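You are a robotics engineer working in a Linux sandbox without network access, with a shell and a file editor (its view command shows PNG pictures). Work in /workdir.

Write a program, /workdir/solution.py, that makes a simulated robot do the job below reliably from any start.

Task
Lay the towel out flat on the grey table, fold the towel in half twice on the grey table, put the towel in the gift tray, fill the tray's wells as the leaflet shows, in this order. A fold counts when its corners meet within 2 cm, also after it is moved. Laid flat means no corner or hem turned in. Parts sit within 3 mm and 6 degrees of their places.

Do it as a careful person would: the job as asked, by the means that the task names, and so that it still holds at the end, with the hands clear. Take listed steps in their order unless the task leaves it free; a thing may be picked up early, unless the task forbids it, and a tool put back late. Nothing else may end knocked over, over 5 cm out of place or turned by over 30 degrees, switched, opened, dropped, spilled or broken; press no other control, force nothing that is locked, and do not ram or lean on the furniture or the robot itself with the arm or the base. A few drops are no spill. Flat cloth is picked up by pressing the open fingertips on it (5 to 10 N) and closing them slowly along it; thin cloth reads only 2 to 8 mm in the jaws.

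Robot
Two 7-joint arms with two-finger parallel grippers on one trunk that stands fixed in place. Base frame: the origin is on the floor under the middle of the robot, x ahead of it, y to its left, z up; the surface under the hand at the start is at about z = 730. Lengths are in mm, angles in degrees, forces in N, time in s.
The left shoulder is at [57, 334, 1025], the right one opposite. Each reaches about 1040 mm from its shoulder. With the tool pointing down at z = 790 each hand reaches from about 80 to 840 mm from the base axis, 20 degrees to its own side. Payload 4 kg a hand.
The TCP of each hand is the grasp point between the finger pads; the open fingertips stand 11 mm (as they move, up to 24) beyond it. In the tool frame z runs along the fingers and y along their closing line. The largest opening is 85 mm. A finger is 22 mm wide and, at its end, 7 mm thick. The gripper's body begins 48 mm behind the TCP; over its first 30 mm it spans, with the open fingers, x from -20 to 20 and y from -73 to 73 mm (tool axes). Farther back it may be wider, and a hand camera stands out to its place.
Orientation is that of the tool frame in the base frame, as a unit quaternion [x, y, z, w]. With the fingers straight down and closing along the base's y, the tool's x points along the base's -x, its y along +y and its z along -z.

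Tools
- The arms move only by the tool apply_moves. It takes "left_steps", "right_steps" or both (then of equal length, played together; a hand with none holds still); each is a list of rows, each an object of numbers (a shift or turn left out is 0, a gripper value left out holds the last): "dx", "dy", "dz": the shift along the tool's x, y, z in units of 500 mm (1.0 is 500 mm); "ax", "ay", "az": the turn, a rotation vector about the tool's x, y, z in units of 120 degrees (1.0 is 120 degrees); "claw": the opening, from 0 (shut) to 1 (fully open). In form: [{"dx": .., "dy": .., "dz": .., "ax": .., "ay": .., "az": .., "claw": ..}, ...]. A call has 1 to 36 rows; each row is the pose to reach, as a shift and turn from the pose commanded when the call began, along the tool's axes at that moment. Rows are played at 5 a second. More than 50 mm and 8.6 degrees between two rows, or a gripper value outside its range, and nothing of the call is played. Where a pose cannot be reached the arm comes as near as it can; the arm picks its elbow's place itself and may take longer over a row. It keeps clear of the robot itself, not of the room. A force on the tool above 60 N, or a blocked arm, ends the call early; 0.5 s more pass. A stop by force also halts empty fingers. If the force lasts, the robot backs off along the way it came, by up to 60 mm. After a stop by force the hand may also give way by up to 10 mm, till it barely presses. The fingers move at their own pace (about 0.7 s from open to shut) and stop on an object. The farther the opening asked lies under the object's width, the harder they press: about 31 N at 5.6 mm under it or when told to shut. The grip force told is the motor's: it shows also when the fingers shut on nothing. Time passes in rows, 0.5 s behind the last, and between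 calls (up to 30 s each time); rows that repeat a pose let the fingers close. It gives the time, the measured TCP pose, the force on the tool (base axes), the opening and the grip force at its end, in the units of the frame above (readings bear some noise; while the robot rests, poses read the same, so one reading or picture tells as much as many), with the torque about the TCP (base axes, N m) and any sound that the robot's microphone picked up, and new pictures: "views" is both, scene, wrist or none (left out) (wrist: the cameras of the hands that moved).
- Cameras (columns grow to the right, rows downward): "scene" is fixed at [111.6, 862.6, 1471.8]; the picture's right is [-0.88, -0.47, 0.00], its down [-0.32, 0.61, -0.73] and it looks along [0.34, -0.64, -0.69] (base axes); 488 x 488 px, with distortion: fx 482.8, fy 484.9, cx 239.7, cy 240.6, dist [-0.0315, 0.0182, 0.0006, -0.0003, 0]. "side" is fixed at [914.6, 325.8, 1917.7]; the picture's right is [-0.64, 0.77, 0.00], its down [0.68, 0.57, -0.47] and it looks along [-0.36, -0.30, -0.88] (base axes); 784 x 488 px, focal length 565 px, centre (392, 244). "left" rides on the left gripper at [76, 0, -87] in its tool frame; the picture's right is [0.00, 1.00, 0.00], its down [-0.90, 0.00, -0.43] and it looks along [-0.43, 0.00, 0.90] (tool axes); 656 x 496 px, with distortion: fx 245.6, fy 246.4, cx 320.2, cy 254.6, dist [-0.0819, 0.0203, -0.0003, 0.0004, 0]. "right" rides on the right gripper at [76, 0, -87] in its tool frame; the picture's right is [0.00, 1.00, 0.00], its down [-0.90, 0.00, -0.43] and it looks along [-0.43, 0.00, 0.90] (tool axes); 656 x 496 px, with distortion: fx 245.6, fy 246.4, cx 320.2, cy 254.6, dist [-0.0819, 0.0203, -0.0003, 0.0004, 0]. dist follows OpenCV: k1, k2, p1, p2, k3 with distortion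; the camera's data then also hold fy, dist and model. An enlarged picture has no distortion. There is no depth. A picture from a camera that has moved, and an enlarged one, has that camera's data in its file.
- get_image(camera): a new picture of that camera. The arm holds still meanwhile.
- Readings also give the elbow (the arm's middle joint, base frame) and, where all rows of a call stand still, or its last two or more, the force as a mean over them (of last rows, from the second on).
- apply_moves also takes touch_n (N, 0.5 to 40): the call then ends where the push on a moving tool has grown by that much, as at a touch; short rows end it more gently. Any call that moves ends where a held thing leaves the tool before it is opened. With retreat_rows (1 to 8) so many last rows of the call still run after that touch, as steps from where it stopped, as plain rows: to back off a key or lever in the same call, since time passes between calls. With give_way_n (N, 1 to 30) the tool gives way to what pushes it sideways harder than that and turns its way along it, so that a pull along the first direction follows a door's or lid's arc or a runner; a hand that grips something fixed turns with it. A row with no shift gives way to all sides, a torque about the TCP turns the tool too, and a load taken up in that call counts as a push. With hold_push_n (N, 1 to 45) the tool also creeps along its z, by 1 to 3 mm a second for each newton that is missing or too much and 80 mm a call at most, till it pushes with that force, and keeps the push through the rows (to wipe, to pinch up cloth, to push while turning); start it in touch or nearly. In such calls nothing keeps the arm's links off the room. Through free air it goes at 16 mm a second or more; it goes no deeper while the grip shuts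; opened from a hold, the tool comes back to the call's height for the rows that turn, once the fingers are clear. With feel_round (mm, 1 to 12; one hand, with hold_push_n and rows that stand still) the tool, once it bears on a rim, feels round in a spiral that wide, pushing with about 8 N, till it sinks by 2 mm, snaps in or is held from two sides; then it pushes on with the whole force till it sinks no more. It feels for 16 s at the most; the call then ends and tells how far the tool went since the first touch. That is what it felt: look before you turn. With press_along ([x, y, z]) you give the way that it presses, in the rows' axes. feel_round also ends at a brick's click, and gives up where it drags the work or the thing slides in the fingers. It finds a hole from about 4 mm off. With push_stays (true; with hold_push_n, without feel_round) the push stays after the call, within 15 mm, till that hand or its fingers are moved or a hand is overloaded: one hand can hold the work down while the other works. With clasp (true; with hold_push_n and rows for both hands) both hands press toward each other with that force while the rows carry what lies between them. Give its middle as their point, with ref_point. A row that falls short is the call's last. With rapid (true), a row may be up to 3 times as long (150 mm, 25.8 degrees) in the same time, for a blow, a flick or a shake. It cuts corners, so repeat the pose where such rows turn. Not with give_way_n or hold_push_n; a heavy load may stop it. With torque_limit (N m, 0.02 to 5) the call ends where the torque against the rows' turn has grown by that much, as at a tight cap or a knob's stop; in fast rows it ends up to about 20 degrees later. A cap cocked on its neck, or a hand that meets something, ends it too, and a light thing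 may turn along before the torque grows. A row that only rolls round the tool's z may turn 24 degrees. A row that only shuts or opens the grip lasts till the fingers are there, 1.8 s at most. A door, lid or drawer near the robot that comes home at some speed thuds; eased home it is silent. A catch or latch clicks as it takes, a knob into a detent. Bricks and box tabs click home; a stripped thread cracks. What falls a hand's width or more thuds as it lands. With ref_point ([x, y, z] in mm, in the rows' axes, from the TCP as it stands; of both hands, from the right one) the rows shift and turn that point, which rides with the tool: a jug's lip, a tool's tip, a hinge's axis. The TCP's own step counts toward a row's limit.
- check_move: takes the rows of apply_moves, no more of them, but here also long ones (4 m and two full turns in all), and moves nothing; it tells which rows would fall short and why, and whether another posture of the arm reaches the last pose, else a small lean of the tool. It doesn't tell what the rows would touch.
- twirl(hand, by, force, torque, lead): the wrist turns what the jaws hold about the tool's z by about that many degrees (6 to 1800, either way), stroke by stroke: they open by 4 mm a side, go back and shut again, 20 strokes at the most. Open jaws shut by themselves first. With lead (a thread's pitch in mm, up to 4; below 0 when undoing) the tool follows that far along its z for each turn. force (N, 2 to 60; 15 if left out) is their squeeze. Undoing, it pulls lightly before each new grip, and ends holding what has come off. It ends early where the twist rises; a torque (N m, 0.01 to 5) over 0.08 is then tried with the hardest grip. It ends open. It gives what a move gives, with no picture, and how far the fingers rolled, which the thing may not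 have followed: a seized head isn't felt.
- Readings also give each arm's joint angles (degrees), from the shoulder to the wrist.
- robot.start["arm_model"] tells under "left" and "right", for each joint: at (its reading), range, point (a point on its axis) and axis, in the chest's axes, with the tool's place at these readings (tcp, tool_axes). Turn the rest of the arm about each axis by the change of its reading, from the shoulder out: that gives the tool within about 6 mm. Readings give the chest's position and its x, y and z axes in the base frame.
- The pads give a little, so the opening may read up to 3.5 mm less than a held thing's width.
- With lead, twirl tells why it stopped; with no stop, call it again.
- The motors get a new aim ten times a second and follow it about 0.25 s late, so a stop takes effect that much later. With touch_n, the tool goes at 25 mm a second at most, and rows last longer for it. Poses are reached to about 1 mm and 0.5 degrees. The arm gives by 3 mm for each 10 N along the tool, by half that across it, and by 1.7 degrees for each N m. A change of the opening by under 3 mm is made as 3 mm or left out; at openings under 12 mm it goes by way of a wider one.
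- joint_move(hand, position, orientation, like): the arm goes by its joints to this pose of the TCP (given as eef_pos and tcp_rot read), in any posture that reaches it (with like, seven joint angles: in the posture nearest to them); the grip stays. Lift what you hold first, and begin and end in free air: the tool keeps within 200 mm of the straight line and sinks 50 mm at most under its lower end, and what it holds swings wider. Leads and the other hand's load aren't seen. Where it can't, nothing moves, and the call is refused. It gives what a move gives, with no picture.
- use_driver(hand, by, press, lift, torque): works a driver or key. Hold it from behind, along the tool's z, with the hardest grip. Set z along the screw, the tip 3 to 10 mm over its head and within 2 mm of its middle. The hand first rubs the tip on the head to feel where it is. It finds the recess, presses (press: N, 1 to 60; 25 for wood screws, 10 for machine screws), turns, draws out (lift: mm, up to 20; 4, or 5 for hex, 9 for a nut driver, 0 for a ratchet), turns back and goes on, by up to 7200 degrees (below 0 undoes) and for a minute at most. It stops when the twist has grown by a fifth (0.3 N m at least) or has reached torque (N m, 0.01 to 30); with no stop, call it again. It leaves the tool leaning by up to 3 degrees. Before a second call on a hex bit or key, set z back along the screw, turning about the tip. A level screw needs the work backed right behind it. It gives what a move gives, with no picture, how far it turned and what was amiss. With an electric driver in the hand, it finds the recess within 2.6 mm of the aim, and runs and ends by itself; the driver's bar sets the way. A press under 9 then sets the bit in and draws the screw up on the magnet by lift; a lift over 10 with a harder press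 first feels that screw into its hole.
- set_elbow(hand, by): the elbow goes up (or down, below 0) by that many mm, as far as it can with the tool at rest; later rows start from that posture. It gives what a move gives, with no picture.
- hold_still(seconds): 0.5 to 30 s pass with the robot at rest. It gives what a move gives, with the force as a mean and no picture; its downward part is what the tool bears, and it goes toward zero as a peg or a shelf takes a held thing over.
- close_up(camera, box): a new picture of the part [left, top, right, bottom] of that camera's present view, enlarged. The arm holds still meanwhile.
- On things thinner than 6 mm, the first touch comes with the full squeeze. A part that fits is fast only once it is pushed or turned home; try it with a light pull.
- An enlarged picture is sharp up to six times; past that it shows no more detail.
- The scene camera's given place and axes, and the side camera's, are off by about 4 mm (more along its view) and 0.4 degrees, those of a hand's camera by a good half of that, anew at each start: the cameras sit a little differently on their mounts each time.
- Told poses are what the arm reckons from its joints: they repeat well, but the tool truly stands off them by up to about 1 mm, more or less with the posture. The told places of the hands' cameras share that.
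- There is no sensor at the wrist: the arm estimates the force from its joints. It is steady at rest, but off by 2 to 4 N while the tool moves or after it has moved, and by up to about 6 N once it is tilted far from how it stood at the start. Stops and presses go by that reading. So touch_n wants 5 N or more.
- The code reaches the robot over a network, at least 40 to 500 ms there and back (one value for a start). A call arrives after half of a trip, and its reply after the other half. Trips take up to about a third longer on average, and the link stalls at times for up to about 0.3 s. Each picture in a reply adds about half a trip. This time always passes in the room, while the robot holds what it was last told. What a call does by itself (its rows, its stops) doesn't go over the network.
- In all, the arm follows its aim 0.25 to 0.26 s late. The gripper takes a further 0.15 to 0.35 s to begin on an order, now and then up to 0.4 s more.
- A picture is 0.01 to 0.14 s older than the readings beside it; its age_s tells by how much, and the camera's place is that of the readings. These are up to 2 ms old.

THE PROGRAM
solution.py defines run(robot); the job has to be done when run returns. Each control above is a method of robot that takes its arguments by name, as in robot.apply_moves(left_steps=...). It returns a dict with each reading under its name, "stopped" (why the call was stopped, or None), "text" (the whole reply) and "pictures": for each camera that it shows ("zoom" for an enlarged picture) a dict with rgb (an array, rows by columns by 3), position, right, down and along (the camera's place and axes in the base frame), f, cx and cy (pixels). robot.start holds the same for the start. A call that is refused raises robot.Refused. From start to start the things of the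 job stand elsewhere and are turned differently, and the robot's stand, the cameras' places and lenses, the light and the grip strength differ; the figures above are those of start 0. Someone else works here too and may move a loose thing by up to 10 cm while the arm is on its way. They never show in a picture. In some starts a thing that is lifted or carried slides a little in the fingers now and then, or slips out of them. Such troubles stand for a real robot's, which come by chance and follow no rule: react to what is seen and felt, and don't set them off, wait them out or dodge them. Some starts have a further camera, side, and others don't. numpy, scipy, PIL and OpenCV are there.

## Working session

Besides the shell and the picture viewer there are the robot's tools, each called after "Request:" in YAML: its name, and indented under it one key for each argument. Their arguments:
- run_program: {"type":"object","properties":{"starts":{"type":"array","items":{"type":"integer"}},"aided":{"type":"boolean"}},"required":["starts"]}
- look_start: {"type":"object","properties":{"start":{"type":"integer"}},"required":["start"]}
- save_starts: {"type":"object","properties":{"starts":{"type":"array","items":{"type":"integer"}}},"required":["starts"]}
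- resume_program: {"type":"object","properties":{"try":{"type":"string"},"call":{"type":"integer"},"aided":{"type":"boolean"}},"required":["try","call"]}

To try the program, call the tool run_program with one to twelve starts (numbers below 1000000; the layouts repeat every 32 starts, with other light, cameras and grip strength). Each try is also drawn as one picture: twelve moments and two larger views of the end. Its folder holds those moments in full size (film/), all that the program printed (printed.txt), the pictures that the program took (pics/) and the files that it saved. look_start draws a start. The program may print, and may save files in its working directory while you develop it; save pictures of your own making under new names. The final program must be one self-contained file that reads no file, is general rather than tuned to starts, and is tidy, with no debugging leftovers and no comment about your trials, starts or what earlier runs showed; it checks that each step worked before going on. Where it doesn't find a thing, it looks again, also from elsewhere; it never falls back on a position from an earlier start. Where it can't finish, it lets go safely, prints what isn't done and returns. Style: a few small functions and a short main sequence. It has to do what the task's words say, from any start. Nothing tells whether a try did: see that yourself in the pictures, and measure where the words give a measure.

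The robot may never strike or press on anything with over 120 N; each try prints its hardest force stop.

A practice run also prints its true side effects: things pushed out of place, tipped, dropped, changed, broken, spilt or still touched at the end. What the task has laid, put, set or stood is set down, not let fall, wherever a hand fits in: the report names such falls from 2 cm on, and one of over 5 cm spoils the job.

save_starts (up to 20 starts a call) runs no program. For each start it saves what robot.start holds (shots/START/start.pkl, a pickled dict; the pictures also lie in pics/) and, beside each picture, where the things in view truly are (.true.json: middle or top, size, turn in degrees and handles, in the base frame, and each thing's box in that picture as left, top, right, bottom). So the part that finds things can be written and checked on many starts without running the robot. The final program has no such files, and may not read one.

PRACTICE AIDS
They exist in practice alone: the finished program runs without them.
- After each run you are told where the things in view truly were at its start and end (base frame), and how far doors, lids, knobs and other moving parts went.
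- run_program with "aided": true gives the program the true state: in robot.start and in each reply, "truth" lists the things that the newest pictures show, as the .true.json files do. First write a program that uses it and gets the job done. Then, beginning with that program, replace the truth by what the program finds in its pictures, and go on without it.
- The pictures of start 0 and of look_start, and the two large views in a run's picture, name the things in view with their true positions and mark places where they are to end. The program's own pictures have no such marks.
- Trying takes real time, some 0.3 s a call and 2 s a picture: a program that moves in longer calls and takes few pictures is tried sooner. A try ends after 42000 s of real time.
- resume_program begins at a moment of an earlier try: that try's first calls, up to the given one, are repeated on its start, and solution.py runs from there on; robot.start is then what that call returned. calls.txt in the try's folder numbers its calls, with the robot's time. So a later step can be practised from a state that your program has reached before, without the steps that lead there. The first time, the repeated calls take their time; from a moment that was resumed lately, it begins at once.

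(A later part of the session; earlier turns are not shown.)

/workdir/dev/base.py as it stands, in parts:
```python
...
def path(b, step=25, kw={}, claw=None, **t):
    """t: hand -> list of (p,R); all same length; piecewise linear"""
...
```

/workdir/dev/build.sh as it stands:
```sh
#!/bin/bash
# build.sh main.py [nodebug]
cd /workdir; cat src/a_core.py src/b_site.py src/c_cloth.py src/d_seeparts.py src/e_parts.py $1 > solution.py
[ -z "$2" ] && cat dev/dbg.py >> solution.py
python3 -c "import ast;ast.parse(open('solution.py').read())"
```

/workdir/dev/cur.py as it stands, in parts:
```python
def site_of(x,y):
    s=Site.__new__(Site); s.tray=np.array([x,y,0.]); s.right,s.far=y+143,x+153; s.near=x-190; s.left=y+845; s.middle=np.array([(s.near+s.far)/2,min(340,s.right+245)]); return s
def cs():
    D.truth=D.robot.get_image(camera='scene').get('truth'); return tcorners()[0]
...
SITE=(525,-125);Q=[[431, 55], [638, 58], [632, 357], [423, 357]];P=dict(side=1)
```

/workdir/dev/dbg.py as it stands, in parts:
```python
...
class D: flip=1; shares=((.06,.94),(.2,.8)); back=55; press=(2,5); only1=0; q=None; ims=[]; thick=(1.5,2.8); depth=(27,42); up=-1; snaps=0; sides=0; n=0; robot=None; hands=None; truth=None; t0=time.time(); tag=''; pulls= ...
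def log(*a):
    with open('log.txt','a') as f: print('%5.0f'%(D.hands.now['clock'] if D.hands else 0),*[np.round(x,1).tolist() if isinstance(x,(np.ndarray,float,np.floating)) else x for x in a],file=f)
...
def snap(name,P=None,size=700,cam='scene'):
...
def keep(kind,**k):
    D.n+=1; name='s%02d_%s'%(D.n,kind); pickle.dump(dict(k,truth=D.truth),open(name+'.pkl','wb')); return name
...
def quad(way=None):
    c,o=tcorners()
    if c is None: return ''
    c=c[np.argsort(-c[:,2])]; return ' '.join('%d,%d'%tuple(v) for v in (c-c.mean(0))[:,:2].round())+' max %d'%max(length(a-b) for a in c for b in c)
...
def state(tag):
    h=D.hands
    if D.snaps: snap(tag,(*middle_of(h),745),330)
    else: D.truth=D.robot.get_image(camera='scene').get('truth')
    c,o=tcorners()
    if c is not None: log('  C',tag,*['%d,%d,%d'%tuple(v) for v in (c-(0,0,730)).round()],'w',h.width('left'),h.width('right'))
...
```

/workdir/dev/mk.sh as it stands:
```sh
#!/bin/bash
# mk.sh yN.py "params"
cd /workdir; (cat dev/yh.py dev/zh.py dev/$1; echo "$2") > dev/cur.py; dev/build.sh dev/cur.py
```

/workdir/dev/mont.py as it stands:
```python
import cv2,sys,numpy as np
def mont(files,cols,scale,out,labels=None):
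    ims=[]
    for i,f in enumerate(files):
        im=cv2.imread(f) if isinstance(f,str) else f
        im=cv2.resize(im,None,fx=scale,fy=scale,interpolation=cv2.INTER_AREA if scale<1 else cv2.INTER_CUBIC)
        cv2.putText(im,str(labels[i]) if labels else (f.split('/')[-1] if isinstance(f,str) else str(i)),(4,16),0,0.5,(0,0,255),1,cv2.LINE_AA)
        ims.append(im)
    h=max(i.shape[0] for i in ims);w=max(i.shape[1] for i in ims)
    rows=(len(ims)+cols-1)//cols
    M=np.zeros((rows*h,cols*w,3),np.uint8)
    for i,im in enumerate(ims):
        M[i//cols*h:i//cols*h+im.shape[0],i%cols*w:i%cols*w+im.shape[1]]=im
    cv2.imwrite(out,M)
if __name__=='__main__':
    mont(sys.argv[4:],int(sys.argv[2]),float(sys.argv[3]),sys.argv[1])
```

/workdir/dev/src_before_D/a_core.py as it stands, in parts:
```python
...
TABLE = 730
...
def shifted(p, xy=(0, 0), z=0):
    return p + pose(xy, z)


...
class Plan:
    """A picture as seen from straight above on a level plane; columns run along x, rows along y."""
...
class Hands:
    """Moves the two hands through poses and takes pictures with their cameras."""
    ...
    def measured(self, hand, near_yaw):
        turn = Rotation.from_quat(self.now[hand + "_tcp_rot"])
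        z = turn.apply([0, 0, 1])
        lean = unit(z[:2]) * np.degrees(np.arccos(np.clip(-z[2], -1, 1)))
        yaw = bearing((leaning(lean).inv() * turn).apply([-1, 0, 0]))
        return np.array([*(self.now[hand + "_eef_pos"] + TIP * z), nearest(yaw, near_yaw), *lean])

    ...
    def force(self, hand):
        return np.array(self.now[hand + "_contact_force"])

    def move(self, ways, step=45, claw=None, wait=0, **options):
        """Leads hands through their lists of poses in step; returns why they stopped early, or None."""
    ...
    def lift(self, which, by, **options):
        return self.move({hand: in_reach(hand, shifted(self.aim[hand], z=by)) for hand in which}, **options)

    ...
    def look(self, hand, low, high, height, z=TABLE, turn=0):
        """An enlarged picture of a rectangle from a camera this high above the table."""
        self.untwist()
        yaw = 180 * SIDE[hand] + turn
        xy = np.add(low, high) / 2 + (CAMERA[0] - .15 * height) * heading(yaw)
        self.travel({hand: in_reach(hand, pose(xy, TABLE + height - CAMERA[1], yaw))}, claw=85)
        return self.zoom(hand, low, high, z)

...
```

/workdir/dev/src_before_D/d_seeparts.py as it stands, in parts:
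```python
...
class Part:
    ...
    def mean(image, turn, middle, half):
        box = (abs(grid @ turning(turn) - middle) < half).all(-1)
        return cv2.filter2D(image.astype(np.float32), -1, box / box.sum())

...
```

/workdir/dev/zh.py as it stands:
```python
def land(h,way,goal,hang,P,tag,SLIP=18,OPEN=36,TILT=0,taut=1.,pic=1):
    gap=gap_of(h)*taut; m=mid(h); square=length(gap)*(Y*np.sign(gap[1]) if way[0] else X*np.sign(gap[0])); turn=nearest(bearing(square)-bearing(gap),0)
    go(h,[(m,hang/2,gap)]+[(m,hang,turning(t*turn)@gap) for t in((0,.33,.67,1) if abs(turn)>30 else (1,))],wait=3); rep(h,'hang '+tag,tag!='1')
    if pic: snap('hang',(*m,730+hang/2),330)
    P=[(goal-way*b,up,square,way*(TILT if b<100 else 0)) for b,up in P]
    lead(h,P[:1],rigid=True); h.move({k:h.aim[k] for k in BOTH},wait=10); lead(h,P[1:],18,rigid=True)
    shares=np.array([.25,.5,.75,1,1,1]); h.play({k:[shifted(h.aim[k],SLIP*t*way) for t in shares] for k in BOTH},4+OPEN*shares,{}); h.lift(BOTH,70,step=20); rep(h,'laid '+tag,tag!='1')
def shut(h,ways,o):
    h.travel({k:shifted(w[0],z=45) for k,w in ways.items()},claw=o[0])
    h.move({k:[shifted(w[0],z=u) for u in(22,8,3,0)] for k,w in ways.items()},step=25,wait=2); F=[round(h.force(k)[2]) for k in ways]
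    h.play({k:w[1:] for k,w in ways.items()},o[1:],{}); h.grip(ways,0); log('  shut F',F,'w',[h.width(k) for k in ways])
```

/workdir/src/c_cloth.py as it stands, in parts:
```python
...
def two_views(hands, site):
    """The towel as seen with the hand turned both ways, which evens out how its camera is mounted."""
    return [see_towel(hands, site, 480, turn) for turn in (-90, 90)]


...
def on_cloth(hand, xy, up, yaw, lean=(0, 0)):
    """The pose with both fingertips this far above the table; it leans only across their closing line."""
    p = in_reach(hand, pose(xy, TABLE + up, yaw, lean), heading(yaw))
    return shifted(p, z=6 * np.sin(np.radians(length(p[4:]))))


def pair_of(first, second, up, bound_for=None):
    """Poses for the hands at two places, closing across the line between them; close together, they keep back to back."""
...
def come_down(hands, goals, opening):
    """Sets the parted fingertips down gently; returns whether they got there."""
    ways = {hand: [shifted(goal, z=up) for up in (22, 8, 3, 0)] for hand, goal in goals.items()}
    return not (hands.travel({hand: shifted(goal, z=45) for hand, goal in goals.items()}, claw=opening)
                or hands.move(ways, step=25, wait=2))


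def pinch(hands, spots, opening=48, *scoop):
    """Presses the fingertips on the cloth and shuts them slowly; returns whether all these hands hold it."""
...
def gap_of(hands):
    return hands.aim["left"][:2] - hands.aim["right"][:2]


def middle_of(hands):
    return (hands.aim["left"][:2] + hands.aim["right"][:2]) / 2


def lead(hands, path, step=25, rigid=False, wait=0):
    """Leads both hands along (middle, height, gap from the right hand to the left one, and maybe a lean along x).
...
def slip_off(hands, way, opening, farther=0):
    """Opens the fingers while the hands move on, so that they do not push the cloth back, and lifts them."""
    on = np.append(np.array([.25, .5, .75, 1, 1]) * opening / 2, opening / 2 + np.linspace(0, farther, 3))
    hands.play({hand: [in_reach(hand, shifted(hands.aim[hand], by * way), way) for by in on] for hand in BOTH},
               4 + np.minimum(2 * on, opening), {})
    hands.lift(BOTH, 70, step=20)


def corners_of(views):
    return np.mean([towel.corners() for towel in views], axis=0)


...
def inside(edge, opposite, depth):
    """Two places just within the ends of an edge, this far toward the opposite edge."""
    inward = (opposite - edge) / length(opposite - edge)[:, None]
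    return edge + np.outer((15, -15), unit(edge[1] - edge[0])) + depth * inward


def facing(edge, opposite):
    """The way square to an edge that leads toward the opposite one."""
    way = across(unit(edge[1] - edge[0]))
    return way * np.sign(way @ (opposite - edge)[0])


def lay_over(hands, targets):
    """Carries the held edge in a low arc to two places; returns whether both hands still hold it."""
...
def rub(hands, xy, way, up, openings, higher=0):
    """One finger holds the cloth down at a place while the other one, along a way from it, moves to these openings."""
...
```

Request:
resume_program:
  try: "118_start34"
  call: 120
  aided: true

```text
start 34: the program ran to its end; ended at 301 s after 35 calls; force stops 0; side effects: none; picture: runs/123_start34/film.png
truly, at the start (base frame, mm): towel middle [548.0, 311.0, 758.0], its own corners [[507.0, 412.0, 740.0], [512.0, 295.0, 731.0], [506.0, 214.0, 732.0], [636.0, 366.0, 735.0]], 18% lying open; grey table top [665.0, 205.0, 730.0], turned -90.0 degrees; gift tray top [525.0, -99.0, 735.0], turned -90.0 degrees; cedar block middle [736.0, 401.0, 752.0], turned -174.0 degrees; cedar block middle [609.0, 543.0, 752.0], turned 125.0 degrees; soap bar middle [431.0, 669.0, 752.0], turned -126.0 degrees; teal mending spool middle [667.0, 510.0, 753.0], turned 28.0 degrees; yellow mending spool middle [651.0, 598.0, 753.0], turned 160.0 degrees; cream mending spool middle [449.0, 567.0, 753.0], turned 78.0 degrees; gift tray middle [525.0, -125.0, 745.0], turned -90.0 degrees
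truly, at the end (base frame, mm): towel middle [564.0, 257.0, 737.0], its own corners [[403.0, 320.0, 734.0], [584.0, 322.0, 731.0], [583.0, 164.0, 731.0], [428.0, 246.0, 740.0]], 38% lying open; grey table top [665.0, 205.0, 730.0], turned -90.0 degrees; gift tray top [525.0, -99.0, 735.0], turned -90.0 degrees; cedar block middle [385.0, 605.0, 752.0], turned -141.0 degrees; cedar block middle [624.0, 680.0, 752.0], turned 135.0 degrees; soap bar middle [431.0, 669.0, 752.0], turned -126.0 degrees; teal mending spool middle [564.0, 620.0, 753.0], turned 40.0 degrees; yellow mending spool middle [651.0, 598.0, 753.0], turned 160.0 degrees; cream mending spool middle [475.0, 605.0, 753.0], turned 81.0 degrees; gift tray middle [525.0, -125.0, 745.0], turned -90.0 degrees; hand wheel middle [400.0, -410.0, 761.0], turned 90.0 degrees; stretcher middle [580.0, -382.0, 747.0], turned 0.0 degrees; thumb nut middle [400.0, -480.0, 736.0], turned -90.0 degrees; loom beam middle [574.0, -440.0, 743.0], turned -90.0 degrees; gift tray leaflet middle [852.0, 65.0, 863.0], turned -91.0 degrees
```

```bash
cd /workdir; d=$(ls -d runs/*_start* | tail -1); cat $d/log.txt; python3 dev/mont.py dev/m.jpg 3 0.8 $d/s*.jpg
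```

```text
  236   C 0 423,357,4 427,352,3 431,55,1 426,62,3 w 85.2 85.2
  250   pinch l(622,104) lean 0 w 6.0 F 6 r(444,102) lean 0 w 10.8 F 5
  250   C pinched 424,353,4 428,347,3 432,100,3 430,96,21 w 6.0 10.8
  256   C hang 429,430,38 565,397,1 602,370,152 423,403,316 w 5.7 10.5
  256   hang z [38, 1, 149, 316]
  262   C landed 414,359,3 584,346,3 561,190,1 427,136,114 w 5.7 10.5
  262   shift -83.4
  266   C over 421,330,3 591,313,2 565,162,1 426,218,35 w 5.7 10.5
  269   C off 406,325,4 585,320,1 580,162,1 425,250,13 w 48.9 47.7
  292   C swept 404,320,3 584,322,1 582,163,1 428,248,10 w 74.1 3.6
  300   C crimp 403,320,4 584,322,1 583,164,1 428,246,10 w 39.9 3.6
  300 -72,-17 -96,57 84,59 84,-99 max 238
  300 END real 147
```

View /workdir/dev/m.jpg

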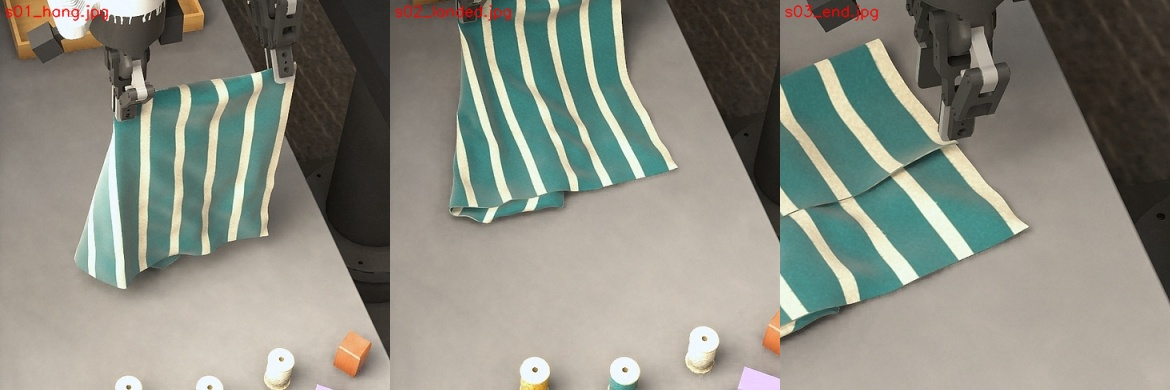

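```bash
cd /workdir; dev/mk.sh s4.py "SITE=(525,-125);Q=[[431, 55], [638, 58], [632, 357], [423, 357]];P=dict(side=-1,depth=45,opening=58)"
```

```text
(no output)
```

Request:
resume_program:
  try: "118_start34"
  call: 120
  aided: true

```text
start 34: the program ran to its end; ended at 243 s after 2 calls; force stops 0; side effects: none; picture: runs/124_start34/film.png
truly, at the start (base frame, mm): towel middle [548.0, 311.0, 758.0], its own corners [[507.0, 412.0, 740.0], [512.0, 295.0, 731.0], [506.0, 214.0, 732.0], [636.0, 366.0, 735.0]], 18% lying open; grey table top [665.0, 205.0, 730.0], turned -90.0 degrees; gift tray top [525.0, -99.0, 735.0], turned -90.0 degrees; cedar block middle [736.0, 401.0, 752.0], turned -174.0 degrees; cedar block middle [609.0, 543.0, 752.0], turned 125.0 degrees; soap bar middle [431.0, 669.0, 752.0], turned -126.0 degrees; teal mending spool middle [667.0, 510.0, 753.0], turned 28.0 degrees; yellow mending spool middle [651.0, 598.0, 753.0], turned 160.0 degrees; cream mending spool middle [449.0, 567.0, 753.0], turned 78.0 degrees; gift tray middle [525.0, -125.0, 745.0], turned -90.0 degrees
truly, at the end (base frame, mm): towel middle [526.0, 207.0, 732.0], its own corners [[423.0, 357.0, 734.0], [427.0, 352.0, 733.0], [431.0, 55.0, 731.0], [426.0, 62.0, 733.0]], 51% lying open; grey table top [665.0, 205.0, 730.0], turned -90.0 degrees; gift tray top [525.0, -99.0, 735.0], turned -90.0 degrees; cedar block middle [385.0, 605.0, 752.0], turned -141.0 degrees; cedar block middle [624.0, 680.0, 752.0], turned 135.0 degrees; soap bar middle [431.0, 669.0, 752.0], turned -126.0 degrees; teal mending spool middle [564.0, 620.0, 753.0], turned 40.0 degrees; yellow mending spool middle [651.0, 598.0, 753.0],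 turned 160.0 degrees; cream mending spool middle [475.0, 605.0, 753.0], turned 81.0 degrees; gift tray leaflet middle [852.0, 65.0, 863.0], turned -91.0 degrees
```

```bash
cd /workdir; d=$(ls -d runs/*_start* | tail -1); cat $d/log.txt; python3 dev/mont.py dev/m.jpg 3 0.8 $d/s*.jpg
```

```text
  236   C 0 423,357,4 427,352,3 431,55,1 426,62,3 w 85.2 85.2
  243   SHORT l [618, 341, 767, 180, 0, -2] at [618, 341, 767, 180] r [439, 341, 769, 0, 12, -2] at [439, 341, 795, 0]  row 26 (row 26: joint 4 at its end (1 is at the shoulder); short by 24.0 mm and 4.0 degrees) left joints allow a turn about the tool's z of: [220.0, -210.0] right joints allow a turn about the tool's
  243   pinch l(617,312) lean 0 w 58.5 F 2 r(439,312) lean 12 w 58.5 F 0
  243 END real 5[ WARN:0@0.006] global loadsave.cpp:275 findDecoder imread_('runs/124_start34/s*.jpg'): can't open/read file: check file path/integrity
Traceback (most recent call last):
  File "/workdir/dev/mont.py", line 16, in <module>
    mont(sys.argv[4:],int(sys.argv[2]),float(sys.argv[3]),sys.argv[1])
    ~~~~^^^^^^^^^^^^^^^^^^^^^^^^^^^^^^^^^^^^^^^^^^^^^^^^^^^^^^^^^^^^^^
  File "/workdir/dev/mont.py", line 6, in mont
    im=cv2.resize(im,None,fx=scale,fy=scale,interpolation=cv2.INTER_AREA if scale<1 else cv2.INTER_CUBIC)
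cv2.error: OpenCV(4.12.0) /io/opencv/modules/imgproc/src/resize.cpp:4208: error: (-215:Assertion failed) !ssize.empty() in function 'resize'
```

View /workdir/dev/m.jpg

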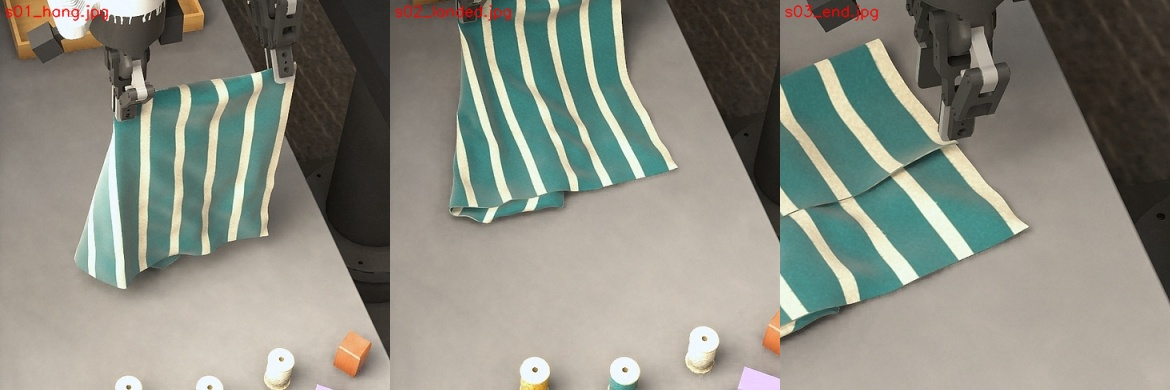

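```bash
cd /workdir; cat > dev/s5.py <<'E'
def run(robot):
    h=Hands(robot); site=site_of(*SITE); D.folding=1; D.ims=[]; state('0')
    for xy,way,up,o,hi in TODO:
        rub(h,np.array(xy,float),way,up,o,hi); state('jog %s %s'%(up,hi))
    snap('end',(*xy,735),250)
E
dev/mk.sh s5.py "SITE=(525,-125);TODO=[((445,54),Y,-1.5,range(27,11,-3),2.5),((445,54),Y,-2.5,range(27,11,-3),2.5),((445,54),Y,-2,range(27,11,-3),1.5)]"
```

```text
(no output)
```

Request:
resume_program:
  try: "118_start34"
  call: 120
  aided: true

```text
start 34: the program ran to its end; ended at 261 s after 18 calls; force stops 0; side effects: none; picture: runs/125_start34/film.png
truly, at the start (base frame, mm): towel middle [548.0, 311.0, 758.0], its own corners [[507.0, 412.0, 740.0], [512.0, 295.0, 731.0], [506.0, 214.0, 732.0], [636.0, 366.0, 735.0]], 18% lying open; grey table top [665.0, 205.0, 730.0], turned -90.0 degrees; gift tray top [525.0, -99.0, 735.0], turned -90.0 degrees; cedar block middle [736.0, 401.0, 752.0], turned -174.0 degrees; cedar block middle [609.0, 543.0, 752.0], turned 125.0 degrees; soap bar middle [431.0, 669.0, 752.0], turned -126.0 degrees; teal mending spool middle [667.0, 510.0, 753.0], turned 28.0 degrees; yellow mending spool middle [651.0, 598.0, 753.0], turned 160.0 degrees; cream mending spool middle [449.0, 567.0, 753.0], turned 78.0 degrees; gift tray middle [525.0, -125.0, 745.0], turned -90.0 degrees
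truly, at the end (base frame, mm): towel middle [522.0, 199.0, 732.0], its own corners [[411.0, 340.0, 733.0], [421.0, 343.0, 732.0], [430.0, 49.0, 731.0], [428.0, 45.0, 732.0]], 51% lying open; grey table top [665.0, 205.0, 730.0], turned -90.0 degrees; gift tray top [525.0, -99.0, 735.0], turned -90.0 degrees; cedar block middle [385.0, 605.0, 752.0], turned -141.0 degrees; cedar block middle [624.0, 680.0, 752.0], turned 135.0 degrees; soap bar middle [431.0, 669.0, 752.0], turned -126.0 degrees; teal mending spool middle [564.0, 620.0, 753.0], turned 40.0 degrees; yellow mending spool middle [651.0, 598.0, 753.0], turned 160.0 degrees; cream mending spool middle [475.0, 605.0, 753.0], turned 81.0 degrees; gift tray middle [525.0, -125.0, 745.0], turned -90.0 degrees; hand wheel middle [400.0, -410.0, 761.0], turned 90.0 degrees; thumb nut middle [400.0, -480.0, 736.0], turned -90.0 degrees; stretcher middle [580.0, -382.0, 747.0], turned 0.0 degrees; thumb nut middle [400.0, -540.0, 736.0], turned -90.0 degrees; loom beam middle [574.0, -440.0, 743.0], turned -90.0 degrees; heddle block middle [400.0, -600.0, 762.0], turned -90.0 degrees
```

```bash
cd /workdir; d=$(ls -d runs/*_start* | tail -1); cat $d/log.txt
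```

```text
  236   C 0 423,357,4 427,352,3 431,55,1 426,62,3 w 85.2 85.2
  246   C jog -1.5 2.5 413,343,3 423,347,2 429,52,1 427,49,2 w 11.1 26.7
  253   C jog -2.5 2.5 413,343,3 423,347,2 429,52,1 427,49,2 w 12.0 26.7
  261   C jog -2 1.5 411,340,3 421,343,2 430,49,1 428,45,2 w 11.7 26.7
  261 END real 58
```

```bash
cd /workdir; cat > dev/s4.py <<'E'
def now_q():
    c=cs(); q=np.array(Q,float); 
    return q
def fold2(h,site,side=1,depth=45,opening=58,hang=300,short=3,jog=None,align=1,path=((330,285),(300,262),(250,235),(170,185),(100,135),(50,92))):
    q=np.array(Q,float)
    if jog:
        rub(h,q[0]+(15,jog[0]),Y,jog[1],range(27,jog[3],-3),jog[2]); state('jog'); q=corners_of(two_views(h,site)); log(q)
    edge,goal=q[np.array([[0,1],[3,2]])][::side]; way=facing(edge,goal)
    if not pinch(h,pair_of(*inside(edge,goal,depth),-1,goal.mean(0)),opening,way,2.8): return
    state('pinched'); m,gap=middle_of(h),gap_of(h); far=inside(goal,edge,0).mean(0)
    if align:
        flat=far-way*(293-depth)
        lead(h,[(m+way*40,110,gap),(m+way*150,215,gap),(flat+way*(path[0][0]-20),hang,gap)],30,rigid=True,wait=8); state('hang'); snap('hang',(*middle_of(h),880),450)
        lead(h,[(flat+way*(b-20),up,gap) for b,up in path],18,rigid=True,wait=2); state('landed'); snap('landed',(*far,730),450)
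        c=cs(); low=c[np.argsort(c[:,2])[:2]]; shift=(low[:,:2].mean(0)-goal[0])@way; log('  shift',shift); goal=goal+shift*way
        t=inside(goal,edge,depth+short).mean(0)
        lead(h,[(t-way*b,up,gap) for b,up in ((120,98),(85,85),(50,62),(25,42),(8,26),(0,12))],20,rigid=True,wait=2); state('over')
    else: lay_over(h,inside(goal,edge,depth+short))
    slip_off(h,way,44,24); state('off')
    for xy in inside(goal,edge,55)[::-1]: rub(h,xy,way,3.5,range(4,75,5),1.5)
    state('swept'); rub(h,inside(goal,edge,49)[0],way,1,(40,35,30,25,25,25,30,35,40)); state('crimp'); log(quad()); snap('end',(*goal[0],735),250)
def run(robot):
    h=Hands(robot); site=site_of(*SITE); D.folding=1; D.ims=[]; state('0'); fold2(h,site,**P)
E
dev/mk.sh s4.py "SITE=(525,-125);Q=[[429, 55], [638, 58], [632, 357], [423, 357]];P=dict(side=1,jog=(1,-2,2.8,14))"
```

```text
(no output)
```

Request:
resume_program:
  try: "118_start34"
  call: 120
  aided: true

```text
start 34: the program ran to its end; ended at 321 s after 45 calls; force stops 0; side effects: none; picture: runs/126_start34/film.png
truly, at the start (base frame, mm): towel middle [548.0, 311.0, 758.0], its own corners [[507.0, 412.0, 740.0], [512.0, 295.0, 731.0], [506.0, 214.0, 732.0], [636.0, 366.0, 735.0]], 18% lying open; grey table top [665.0, 205.0, 730.0], turned -90.0 degrees; gift tray top [525.0, -99.0, 735.0], turned -90.0 degrees; cedar block middle [736.0, 401.0, 752.0], turned -174.0 degrees; cedar block middle [609.0, 543.0, 752.0], turned 125.0 degrees; soap bar middle [431.0, 669.0, 752.0], turned -126.0 degrees; teal mending spool middle [667.0, 510.0, 753.0], turned 28.0 degrees; yellow mending spool middle [651.0, 598.0, 753.0], turned 160.0 degrees; cream mending spool middle [449.0, 567.0, 753.0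], turned 78.0 degrees; gift tray middle [525.0, -125.0, 745.0], turned -90.0 degrees
truly, at the end (base frame, mm): towel middle [515.0, 283.0, 735.0], its own corners [[394.0, 346.0, 735.0], [413.0, 355.0, 733.0], [427.0, 336.0, 747.0], [425.0, 354.0, 742.0]], 28% lying open; grey table top [665.0, 205.0, 730.0], turned -90.0 degrees; gift tray top [525.0, -99.0, 735.0], turned -90.0 degrees; cedar block middle [385.0, 605.0, 752.0], turned -141.0 degrees; cedar block middle [624.0, 680.0, 752.0], turned 135.0 degrees; soap bar middle [431.0, 669.0, 752.0], turned -126.0 degrees; teal mending spool middle [564.0, 620.0, 753.0], turned 40.0 degrees; yellow mending spool middle [651.0, 598.0, 753.0], turned 160.0 degrees; cream mending spool middle [475.0, 605.0, 753.0], turned 81.0 degrees; gift tray middle [525.0, -125.0, 745.0], turned -90.0 degrees; hand wheel middle [400.0, -410.0, 761.0], turned 90.0 degrees; stretcher middle [580.0, -382.0, 747.0], turned 0.0 degrees
```

```bash
cd /workdir; d=$(ls -d runs/*_start* | tail -1); cat $d/log.txt; python3 dev/mont.py dev/m.jpg 3 0.8 $d/s*[gd].jpg
```

```text
  236   C 0 423,357,4 427,352,3 431,55,1 426,62,3 w 85.2 85.2
  246   C jog 418,351,4 425,348,2 430,53,1 427,56,4 w 14.7 26.7
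  256 views #11 [212, 302, 209, 300] open 0.51 -7,3 3,-3 skew [3.0, 3.4] true 3.0
  256 [[423.70001220703125, 52.29999923706055], [635.7000122070312, 54.0], [628.0999755859375, 355.70001220703125], [419.3999938964844, 352.6000061035156]]
  270   pinch l(619,98) lean 0 w 8.1 F 5 r(438,97) lean 0 w 5.1 F 3
  270   C pinched 420,348,3 426,346,2 435,98,2 429,96,10 w 8.1 5.1
  276   C hang 393,436,54 418,426,42 428,414,303 423,409,309 w 8.1 5.1
  276   hang z [54, 42, 303, 309]
  282   C landed 393,349,4 413,355,3 430,136,94 425,135,103 w 8.1 4.8
  282   shift -0.5
  286   C over 393,349,4 413,355,2 429,306,15 424,304,23 w 8.1 4.8
  289   C off 393,349,4 413,355,2 429,331,22 424,350,17 w 48.3 47.7
  312   C swept 393,348,3 414,354,1 428,340,14 425,353,14 w 74.4 2.7
  320   C crimp 394,346,5 413,355,3 427,336,17 425,354,12 w 39.9 2.7
  320 12,-12 10,6 -21,-2 -2,7 max 36
  320 END real 206
```

View /workdir/dev/m.jpg

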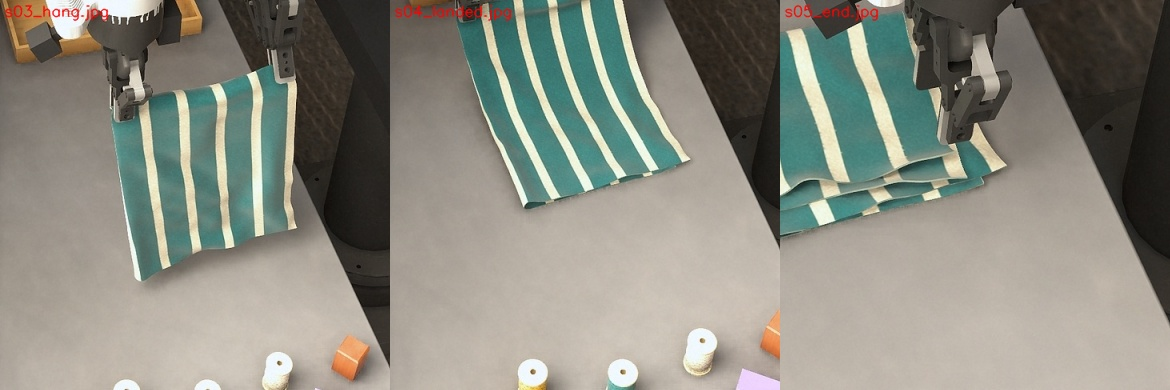

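```bash
cd /workdir; dev/mk.sh s4.py "SITE=(525,-125);Q=[[429, 55], [638, 58], [632, 357], [423, 357]];P=dict(side=1,align=0,jog=(1,-2,2.8,14))"
```

```text
(no output)
```

Request:
resume_program:
  try: "118_start34"
  call: 120
  aided: true

```text
start 34: the program ran to its end; ended at 309 s after 38 calls; force stops 0; side effects: none; picture: runs/127_start34/film.png
truly, at the start (base frame, mm): towel middle [548.0, 311.0, 758.0], its own corners [[507.0, 412.0, 740.0], [512.0, 295.0, 731.0], [506.0, 214.0, 732.0], [636.0, 366.0, 735.0]], 18% lying open; grey table top [665.0, 205.0, 730.0], turned -90.0 degrees; gift tray top [525.0, -99.0, 735.0], turned -90.0 degrees; cedar block middle [736.0, 401.0, 752.0], turned -174.0 degrees; cedar block middle [609.0, 543.0, 752.0], turned 125.0 degrees; soap bar middle [431.0, 669.0, 752.0], turned -126.0 degrees; teal mending spool middle [667.0, 510.0, 753.0], turned 28.0 degrees; yellow mending spool middle [651.0, 598.0, 753.0], turned 160.0 degrees; cream mending spool middle [449.0, 567.0, 753.0], turned 78.0 degrees; gift tray middle [525.0, -125.0, 745.0], turned -90.0 degrees
truly, at the end (base frame, mm): towel middle [524.0, 280.0, 734.0], its own corners [[423.0, 351.0, 734.0], [429.0, 348.0, 732.0], [427.0, 340.0, 738.0], [422.0, 352.0, 741.0]], 27% lying open; grey table top [665.0, 205.0, 730.0], turned -90.0 degrees; gift tray top [525.0, -99.0, 735.0], turned -90.0 degrees; cedar block middle [385.0, 605.0, 752.0], turned -141.0 degrees; cedar block middle [624.0, 680.0, 752.0], turned 135.0 degrees; soap bar middle [431.0, 669.0, 752.0], turned -126.0 degrees; teal mending spool middle [564.0, 620.0, 753.0], turned 40.0 degrees; yellow mending spool middle [651.0, 598.0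, 753.0], turned 160.0 degrees; cream mending spool middle [475.0, 605.0, 753.0], turned 81.0 degrees; gift tray middle [525.0, -125.0, 745.0], turned -90.0 degrees; hand wheel middle [400.0, -410.0, 761.0], turned 90.0 degrees; stretcher middle [580.0, -382.0, 747.0], turned 0.0 degrees
```

```bash
cd /workdir; d=$(ls -d runs/*_start* | tail -1); cat $d/log.txt; python3 dev/mont.py dev/m.jpg 3 1 $d/s*[gd].jpg
```

```text
  236   C 0 423,357,4 427,352,3 431,55,1 426,62,3 w 85.2 85.2
  246   C jog 418,351,4 425,348,2 430,53,1 427,56,4 w 14.7 26.7
  256 views #11 [212, 300, 209, 300] open 0.51 -7,3 3,-3 skew [3.7, 2.3] true 3.0
  256 [[423.70001220703125, 52.29999923706055], [635.7000122070312, 54.79999923706055], [628.2000122070312, 354.70001220703125], [419.0, 352.5]]
  270   pinch l(619,99) lean 0 w 8.1 F 5 r(438,97) lean 0 w 5.1 F 2
  270   C pinched 421,349,3 427,347,2 433,97,3 430,96,9 w 8.1 5.1
  274   C over 422,352,4 428,349,2 428,305,16 424,304,22 w 8.1 5.1
  278   C off 423,354,4 429,351,2 429,332,24 423,345,21 w 48.3 48.0
  301   C swept 422,354,5 428,350,2 427,345,15 422,353,13 w 74.4 3.6
  309   C crimp 423,351,4 429,348,2 427,340,8 422,352,11 w 39.9 3.6
  309 -3,4 2,-8 -2,3 4,0 max 13
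  309 END real 144
```

View /workdir/dev/m.jpg

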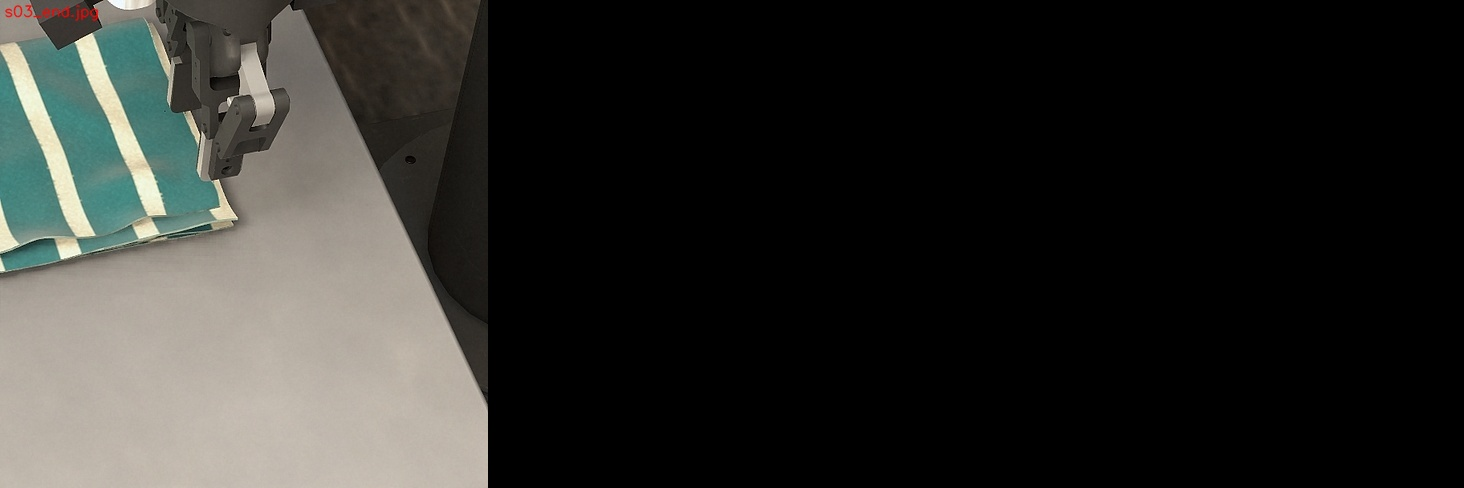

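```bash
cd /workdir; cat > dev/s6.py <<'E'
def run(robot):
    h=Hands(robot); site=site_of(*SITE); D.folding=1; D.ims=[]
    for xy in ((445,400),(470,250),(380,200)):
        p=on_cloth('left',np.array(xy,float),5,180); come_down(h,{'left':p},20); o=[]
        for up in (5,3,2,1,0,-1,-2,-3,-4):
            h.move({'left':shifted(p,z=up-5)},wait=3); o.append('%d:%.1f/%.1f'%(up,h.force('left')[2],h.measured('left',180)[2]-730))
        log(xy,*o); h.lift(['left'],40)
E
dev/mk.sh s6.py "SITE=(525,-125)"
```

```text
(no output)
```

Request:
resume_program:
  try: "118_start34"
  call: 120
  aided: true

```text
start 34: the program ran to its end; ended at 290 s after 36 calls; force stops 0; side effects: none; picture: runs/128_start34/film.png
truly, at the start (base frame, mm): towel middle [548.0, 311.0, 758.0], its own corners [[507.0, 412.0, 740.0], [512.0, 295.0, 731.0], [506.0, 214.0, 732.0], [636.0, 366.0, 735.0]], 18% lying open; grey table top [665.0, 205.0, 730.0], turned -90.0 degrees; gift tray top [525.0, -99.0, 735.0], turned -90.0 degrees; cedar block middle [736.0, 401.0, 752.0], turned -174.0 degrees; cedar block middle [609.0, 543.0, 752.0], turned 125.0 degrees; soap bar middle [431.0, 669.0, 752.0], turned -126.0 degrees; teal mending spool middle [667.0, 510.0, 753.0], turned 28.0 degrees; yellow mending spool middle [651.0, 598.0, 753.0], turned 160.0 degrees; cream mending spool middle [449.0, 567.0, 753.0], turned 78.0 degrees; gift tray middle [525.0, -125.0, 745.0], turned -90.0 degrees
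truly, at the end (base frame, mm): towel middle [526.0, 207.0, 732.0], its own corners [[423.0, 357.0, 734.0], [427.0, 352.0, 733.0], [431.0, 55.0, 731.0], [426.0, 62.0, 733.0]], 51% lying open; grey table top [665.0, 205.0, 730.0], turned -90.0 degrees; gift tray top [525.0, -99.0, 735.0], turned -90.0 degrees; cedar block middle [385.0, 605.0, 752.0], turned -141.0 degrees; cedar block middle [624.0, 680.0, 752.0], turned 135.0 degrees; soap bar middle [431.0, 669.0, 752.0], turned -126.0 degrees; teal mending spool middle [564.0, 620.0, 753.0], turned 40.0 degrees; yellow mending spool middle [651.0, 598.0, 753.0], turned 160.0 degrees; cream mending spool middle [475.0, 605.0, 753.0], turned 81.0 degrees; hand wheel middle [400.0, -410.0, 761.0], turned 90.0 degrees; gift tray middle [525.0, -125.0, 745.0], turned -90.0 degrees; stretcher middle [580.0, -382.0, 747.0], turned 0.0 degrees; thumb nut middle [400.0, -480.0, 736.0], turned -90.0 degrees; loom beam middle [574.0, -440.0, 743.0], turned -90.0 degrees; thumb nut middle [400.0, -540.0, 736.0], turned -90.0 degrees
```

```bash
cd /workdir; d=$(ls -d runs/*_start* | tail -1); cat $d/log.txt
```

```text
  255 (445, 400) 5:2.7/4.6 3:2.8/2.6 2:2.4/1.7 1:2.1/0.9 0:1.7/-0.5 -1:3.9/-0.7 -2:4.0/-0.7 -3:7.0/-0.7 -4:9.3/-0.7
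  272 (470, 250) 5:-0.3/5.3 3:-0.2/3.0 2:0.4/2.0 1:2.5/1.6 0:5.2/1.5 -1:7.9/1.4 -2:7.8/1.4 -3:10.2/1.4 -4:12.7/1.3
  289 (380, 200) 5:0.5/5.2 3:1.0/3.2 2:0.7/2.0 1:1.2/1.3 0:1.3/0.2 -1:2.6/-0.2 -2:4.0/-0.2 -3:6.8/-0.2 -4:9.0/-0.2
  290 END real 63
```

```bash
cd /workdir; dev/mk.sh s5.py "SITE=(525,-125);TODO=[((438,360),-Y,-2.5,range(27,11,-3),2.2),((442,53),Y,-2.5,range(27,11,-3),2.2)]"
```

```text
(no output)
```

Request:
resume_program:
  try: "118_start34"
  call: 120
  aided: true

```text
start 34: the program ran to its end; ended at 255 s after 13 calls; force stops 0; side effects: none; picture: runs/129_start34/film.png
truly, at the start (base frame, mm): towel middle [548.0, 311.0, 758.0], its own corners [[507.0, 412.0, 740.0], [512.0, 295.0, 731.0], [506.0, 214.0, 732.0], [636.0, 366.0, 735.0]], 18% lying open; grey table top [665.0, 205.0, 730.0], turned -90.0 degrees; gift tray top [525.0, -99.0, 735.0], turned -90.0 degrees; cedar block middle [736.0, 401.0, 752.0], turned -174.0 degrees; cedar block middle [609.0, 543.0, 752.0], turned 125.0 degrees; soap bar middle [431.0, 669.0, 752.0], turned -126.0 degrees; teal mending spool middle [667.0, 510.0, 753.0], turned 28.0 degrees; yellow mending spool middle [651.0, 598.0, 753.0], turned 160.0 degrees; cream mending spool middle [449.0, 567.0, 753.0], turned 78.0 degrees; gift tray middle [525.0, -125.0, 745.0], turned -90.0 degrees
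truly, at the end (base frame, mm): towel middle [518.0, 213.0, 733.0], its own corners [[424.0, 366.0, 741.0], [421.0, 348.0, 732.0], [425.0, 55.0, 731.0], [409.0, 83.0, 732.0]], 52% lying open; grey table top [665.0, 205.0, 730.0], turned -90.0 degrees; gift tray top [525.0, -99.0, 735.0], turned -90.0 degrees; cedar block middle [385.0, 605.0, 752.0], turned -141.0 degrees; cedar block middle [624.0, 680.0, 752.0], turned 135.0 degrees; soap bar middle [431.0, 669.0, 752.0], turned -126.0 degrees; teal mending spool middle [564.0, 620.0, 753.0], turned 40.0 degrees; yellow mending spool middle [651.0, 598.0, 753.0], turned 160.0 degrees; cream mending spool middle [475.0, 605.0, 753.0], turned 81.0 degrees; gift tray middle [525.0, -125.0, 745.0], turned -90.0 degrees; hand wheel middle [400.0, -410.0, 761.0], turned 90.0 degrees; thumb nut middle [400.0, -480.0, 736.0], turned -90.0 degrees; stretcher middle [580.0, -382.0, 747.0], turned 0.0 degrees; thumb nut middle [400.0, -540.0, 736.0], turned -90.0 degrees; loom beam middle [574.0, -440.0, 743.0], turned -90.0 degrees; heddle block middle [400.0, -600.0, 762.0], turned -90.0 degrees
```

```bash
cd /workdir; d=$(ls -d runs/*_start* | tail -1); cat $d/log.txt; dev/mk.sh s5.py "SITE=(525,-125);TODO=[((438,360),-Y,-2.5,range(27,11,-3),2.8),((442,53),Y,-2.5,range(27,11,-3),2.8)]"
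```

```text
  236   C 0 423,357,4 427,352,3 431,55,1 426,62,3 w 85.2 85.2
  245   STOP row 2 (left hand): the held thing left the tool at [438.2, 357.2, 796.9] [379.3, -142.8, 1044.3]
  246   C jog -2.5 2.2 432,376,13 429,361,2 424,67,1 408,96,1 w 12.9 85.2
  255   C jog -2.5 2.2 424,366,11 421,348,2 425,55,1 409,83,2 w 12.3 27.3
  255 END real 43
```

Request:
resume_program:
  try: "118_start34"
  call: 120
  aided: true

```text
start 34: the program ran to its end; ended at 254 s after 13 calls; force stops 0; side effects: none; picture: runs/130_start34/film.png
truly, at the start (base frame, mm): towel middle [548.0, 311.0, 758.0], its own corners [[507.0, 412.0, 740.0], [512.0, 295.0, 731.0], [506.0, 214.0, 732.0], [636.0, 366.0, 735.0]], 18% lying open; grey table top [665.0, 205.0, 730.0], turned -90.0 degrees; gift tray top [525.0, -99.0, 735.0], turned -90.0 degrees; cedar block middle [736.0, 401.0, 752.0], turned -174.0 degrees; cedar block middle [609.0, 543.0, 752.0], turned 125.0 degrees; soap bar middle [431.0, 669.0, 752.0], turned -126.0 degrees; teal mending spool middle [667.0, 510.0, 753.0], turned 28.0 degrees; yellow mending spool middle [651.0, 598.0, 753.0], turned 160.0 degrees; cream mending spool middle [449.0, 567.0, 753.0], turned 78.0 degrees; gift tray middle [525.0, -125.0, 745.0], turned -90.0 degrees
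truly, at the end (base frame, mm): towel middle [520.0, 209.0, 733.0], its own corners [[418.0, 357.0, 736.0], [420.0, 351.0, 732.0], [427.0, 53.0, 731.0], [417.0, 70.0, 732.0]], 51% lying open; grey table top [665.0, 205.0, 730.0], turned -90.0 degrees; gift tray top [525.0, -99.0, 735.0], turned -90.0 degrees; cedar block middle [385.0, 605.0, 752.0], turned -141.0 degrees; cedar block middle [624.0, 680.0, 752.0], turned 135.0 degrees; soap bar middle [431.0, 669.0, 752.0], turned -126.0 degrees; teal mending spool middle [564.0, 620.0, 753.0], turned 40.0 degrees; yellow mending spool middle [651.0, 598.0, 753.0], turned 160.0 degrees; cream mending spool middle [475.0, 605.0, 753.0], turned 81.0 degrees; gift tray middle [525.0, -125.0, 745.0], turned -90.0 degrees; hand wheel middle [400.0, -410.0, 761.0], turned 90.0 degrees; thumb nut middle [400.0, -480.0, 736.0], turned -90.0 degrees; stretcher middle [580.0, -382.0, 747.0], turned 0.0 degrees; thumb nut middle [400.0, -540.0, 736.0], turned -90.0 degrees; loom beam middle [574.0, -440.0, 743.0], turned -90.0 degrees; heddle block middle [400.0, -600.0, 762.0], turned -90.0 degrees
```

```bash
cd /workdir; d=$(ls -d runs/*_start* | tail -1); cat $d/log.txt
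```

```text
  236   C 0 423,357,4 427,352,3 431,55,1 426,62,3 w 85.2 85.2
  245   STOP row 2 (left hand): the held thing left the tool at [438.0, 357.9, 798.0] [379.4, -142.7, 1044.3]
  246   C jog -2.5 2.8 423,367,5 426,360,2 425,65,1 416,84,2 w 11.1 85.2
  254   C jog -2.5 2.8 418,357,6 420,351,2 427,53,1 417,70,2 w 11.7 27.6
  254 END real 34
```

```bash
cd /workdir; cat > dev/s7.py <<'E'
def run(robot):
    h=Hands(robot); site=site_of(*SITE); ims=[]
    for xy,side in (((428,58),-1),((425,355),1)):
        xy=np.array(xy,float)
        for H,turn in ((220,0),(220,90*side)):
            cam=h.look('left',xy-(25,40),xy+(75,40),H,turn=turn); keep('corner',cam=cam)
            ims.append(Plan(cam,xy-(15,30),xy+(75,30),TABLE+2,5).rgb[...,::-1])
    cv2.imwrite('m.jpg',np.vstack([np.hstack(ims[:2]),np.hstack(ims[2:])]))
E
dev/mk.sh s7.py "SITE=(525,-125)"
```

```text
(no output)
```

Request:
resume_program:
  try: "118_start34"
  call: 120
  aided: true

```text
start 34: the program ran to its end; ended at 250 s after 9 calls; force stops 0; side effects: none; picture: runs/131_start34/film.png
truly, at the start (base frame, mm): towel middle [548.0, 311.0, 758.0], its own corners [[507.0, 412.0, 740.0], [512.0, 295.0, 731.0], [506.0, 214.0, 732.0], [636.0, 366.0, 735.0]], 18% lying open; grey table top [665.0, 205.0, 730.0], turned -90.0 degrees; gift tray top [525.0, -99.0, 735.0], turned -90.0 degrees; cedar block middle [736.0, 401.0, 752.0], turned -174.0 degrees; cedar block middle [609.0, 543.0, 752.0], turned 125.0 degrees; soap bar middle [431.0, 669.0, 752.0], turned -126.0 degrees; teal mending spool middle [667.0, 510.0, 753.0], turned 28.0 degrees; yellow mending spool middle [651.0, 598.0, 753.0], turned 160.0 degrees; cream mending spool middle [449.0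, 567.0, 753.0], turned 78.0 degrees; gift tray middle [525.0, -125.0, 745.0], turned -90.0 degrees
truly, at the end (base frame, mm): towel middle [526.0, 207.0, 732.0], its own corners [[423.0, 357.0, 734.0], [427.0, 352.0, 733.0], [431.0, 55.0, 731.0], [426.0, 62.0, 733.0]], 51% lying open; grey table top [665.0, 205.0, 730.0], turned -90.0 degrees; gift tray top [525.0, -99.0, 735.0], turned -90.0 degrees; cedar block middle [385.0, 605.0, 752.0], turned -141.0 degrees; cedar block middle [624.0, 680.0, 752.0], turned 135.0 degrees; soap bar middle [431.0, 669.0, 752.0], turned -126.0 degrees; teal mending spool middle [564.0, 620.0, 753.0], turned 40.0 degrees; yellow mending spool middle [651.0, 598.0, 753.0], turned 160.0 degrees; cream mending spool middle [475.0, 605.0, 753.0], turned 81.0 degrees; hand wheel middle [400.0, -410.0, 761.0], turned 90.0 degrees; thumb nut middle [400.0, -480.0, 736.0], turned -90.0 degrees; thumb nut middle [400.0, -540.0, 736.0], turned -90.0 degrees; stretcher middle [580.0, -382.0, 747.0], turned 0.0 degrees; heddle block middle [400.0, -600.0, 762.0], turned -90.0 degrees; loom beam middle [574.0, -440.0, 743.0], turned -90.0 degrees; gift tray middle [525.0, -125.0, 745.0], turned -90.0 degrees
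```

```bash
cd /workdir; d=$(ls -d runs/*_start* | tail -1); cat $d/log.txt; cp $d/m.jpg dev/m.jpg; ls runs/118_start55/*.pkl | tail -8
```

```text
  250 END real 11
runs/118_start55/s40_towel.pkl
runs/118_start55/s41_towel.pkl
runs/118_start55/s42_towel.pkl
runs/118_start55/s43_towel.pkl
runs/118_start55/s44_towel.pkl
runs/118_start55/s45_towel.pkl
runs/118_start55/s46_towel.pkl
runs/118_start55/s47_towel.pkl
```

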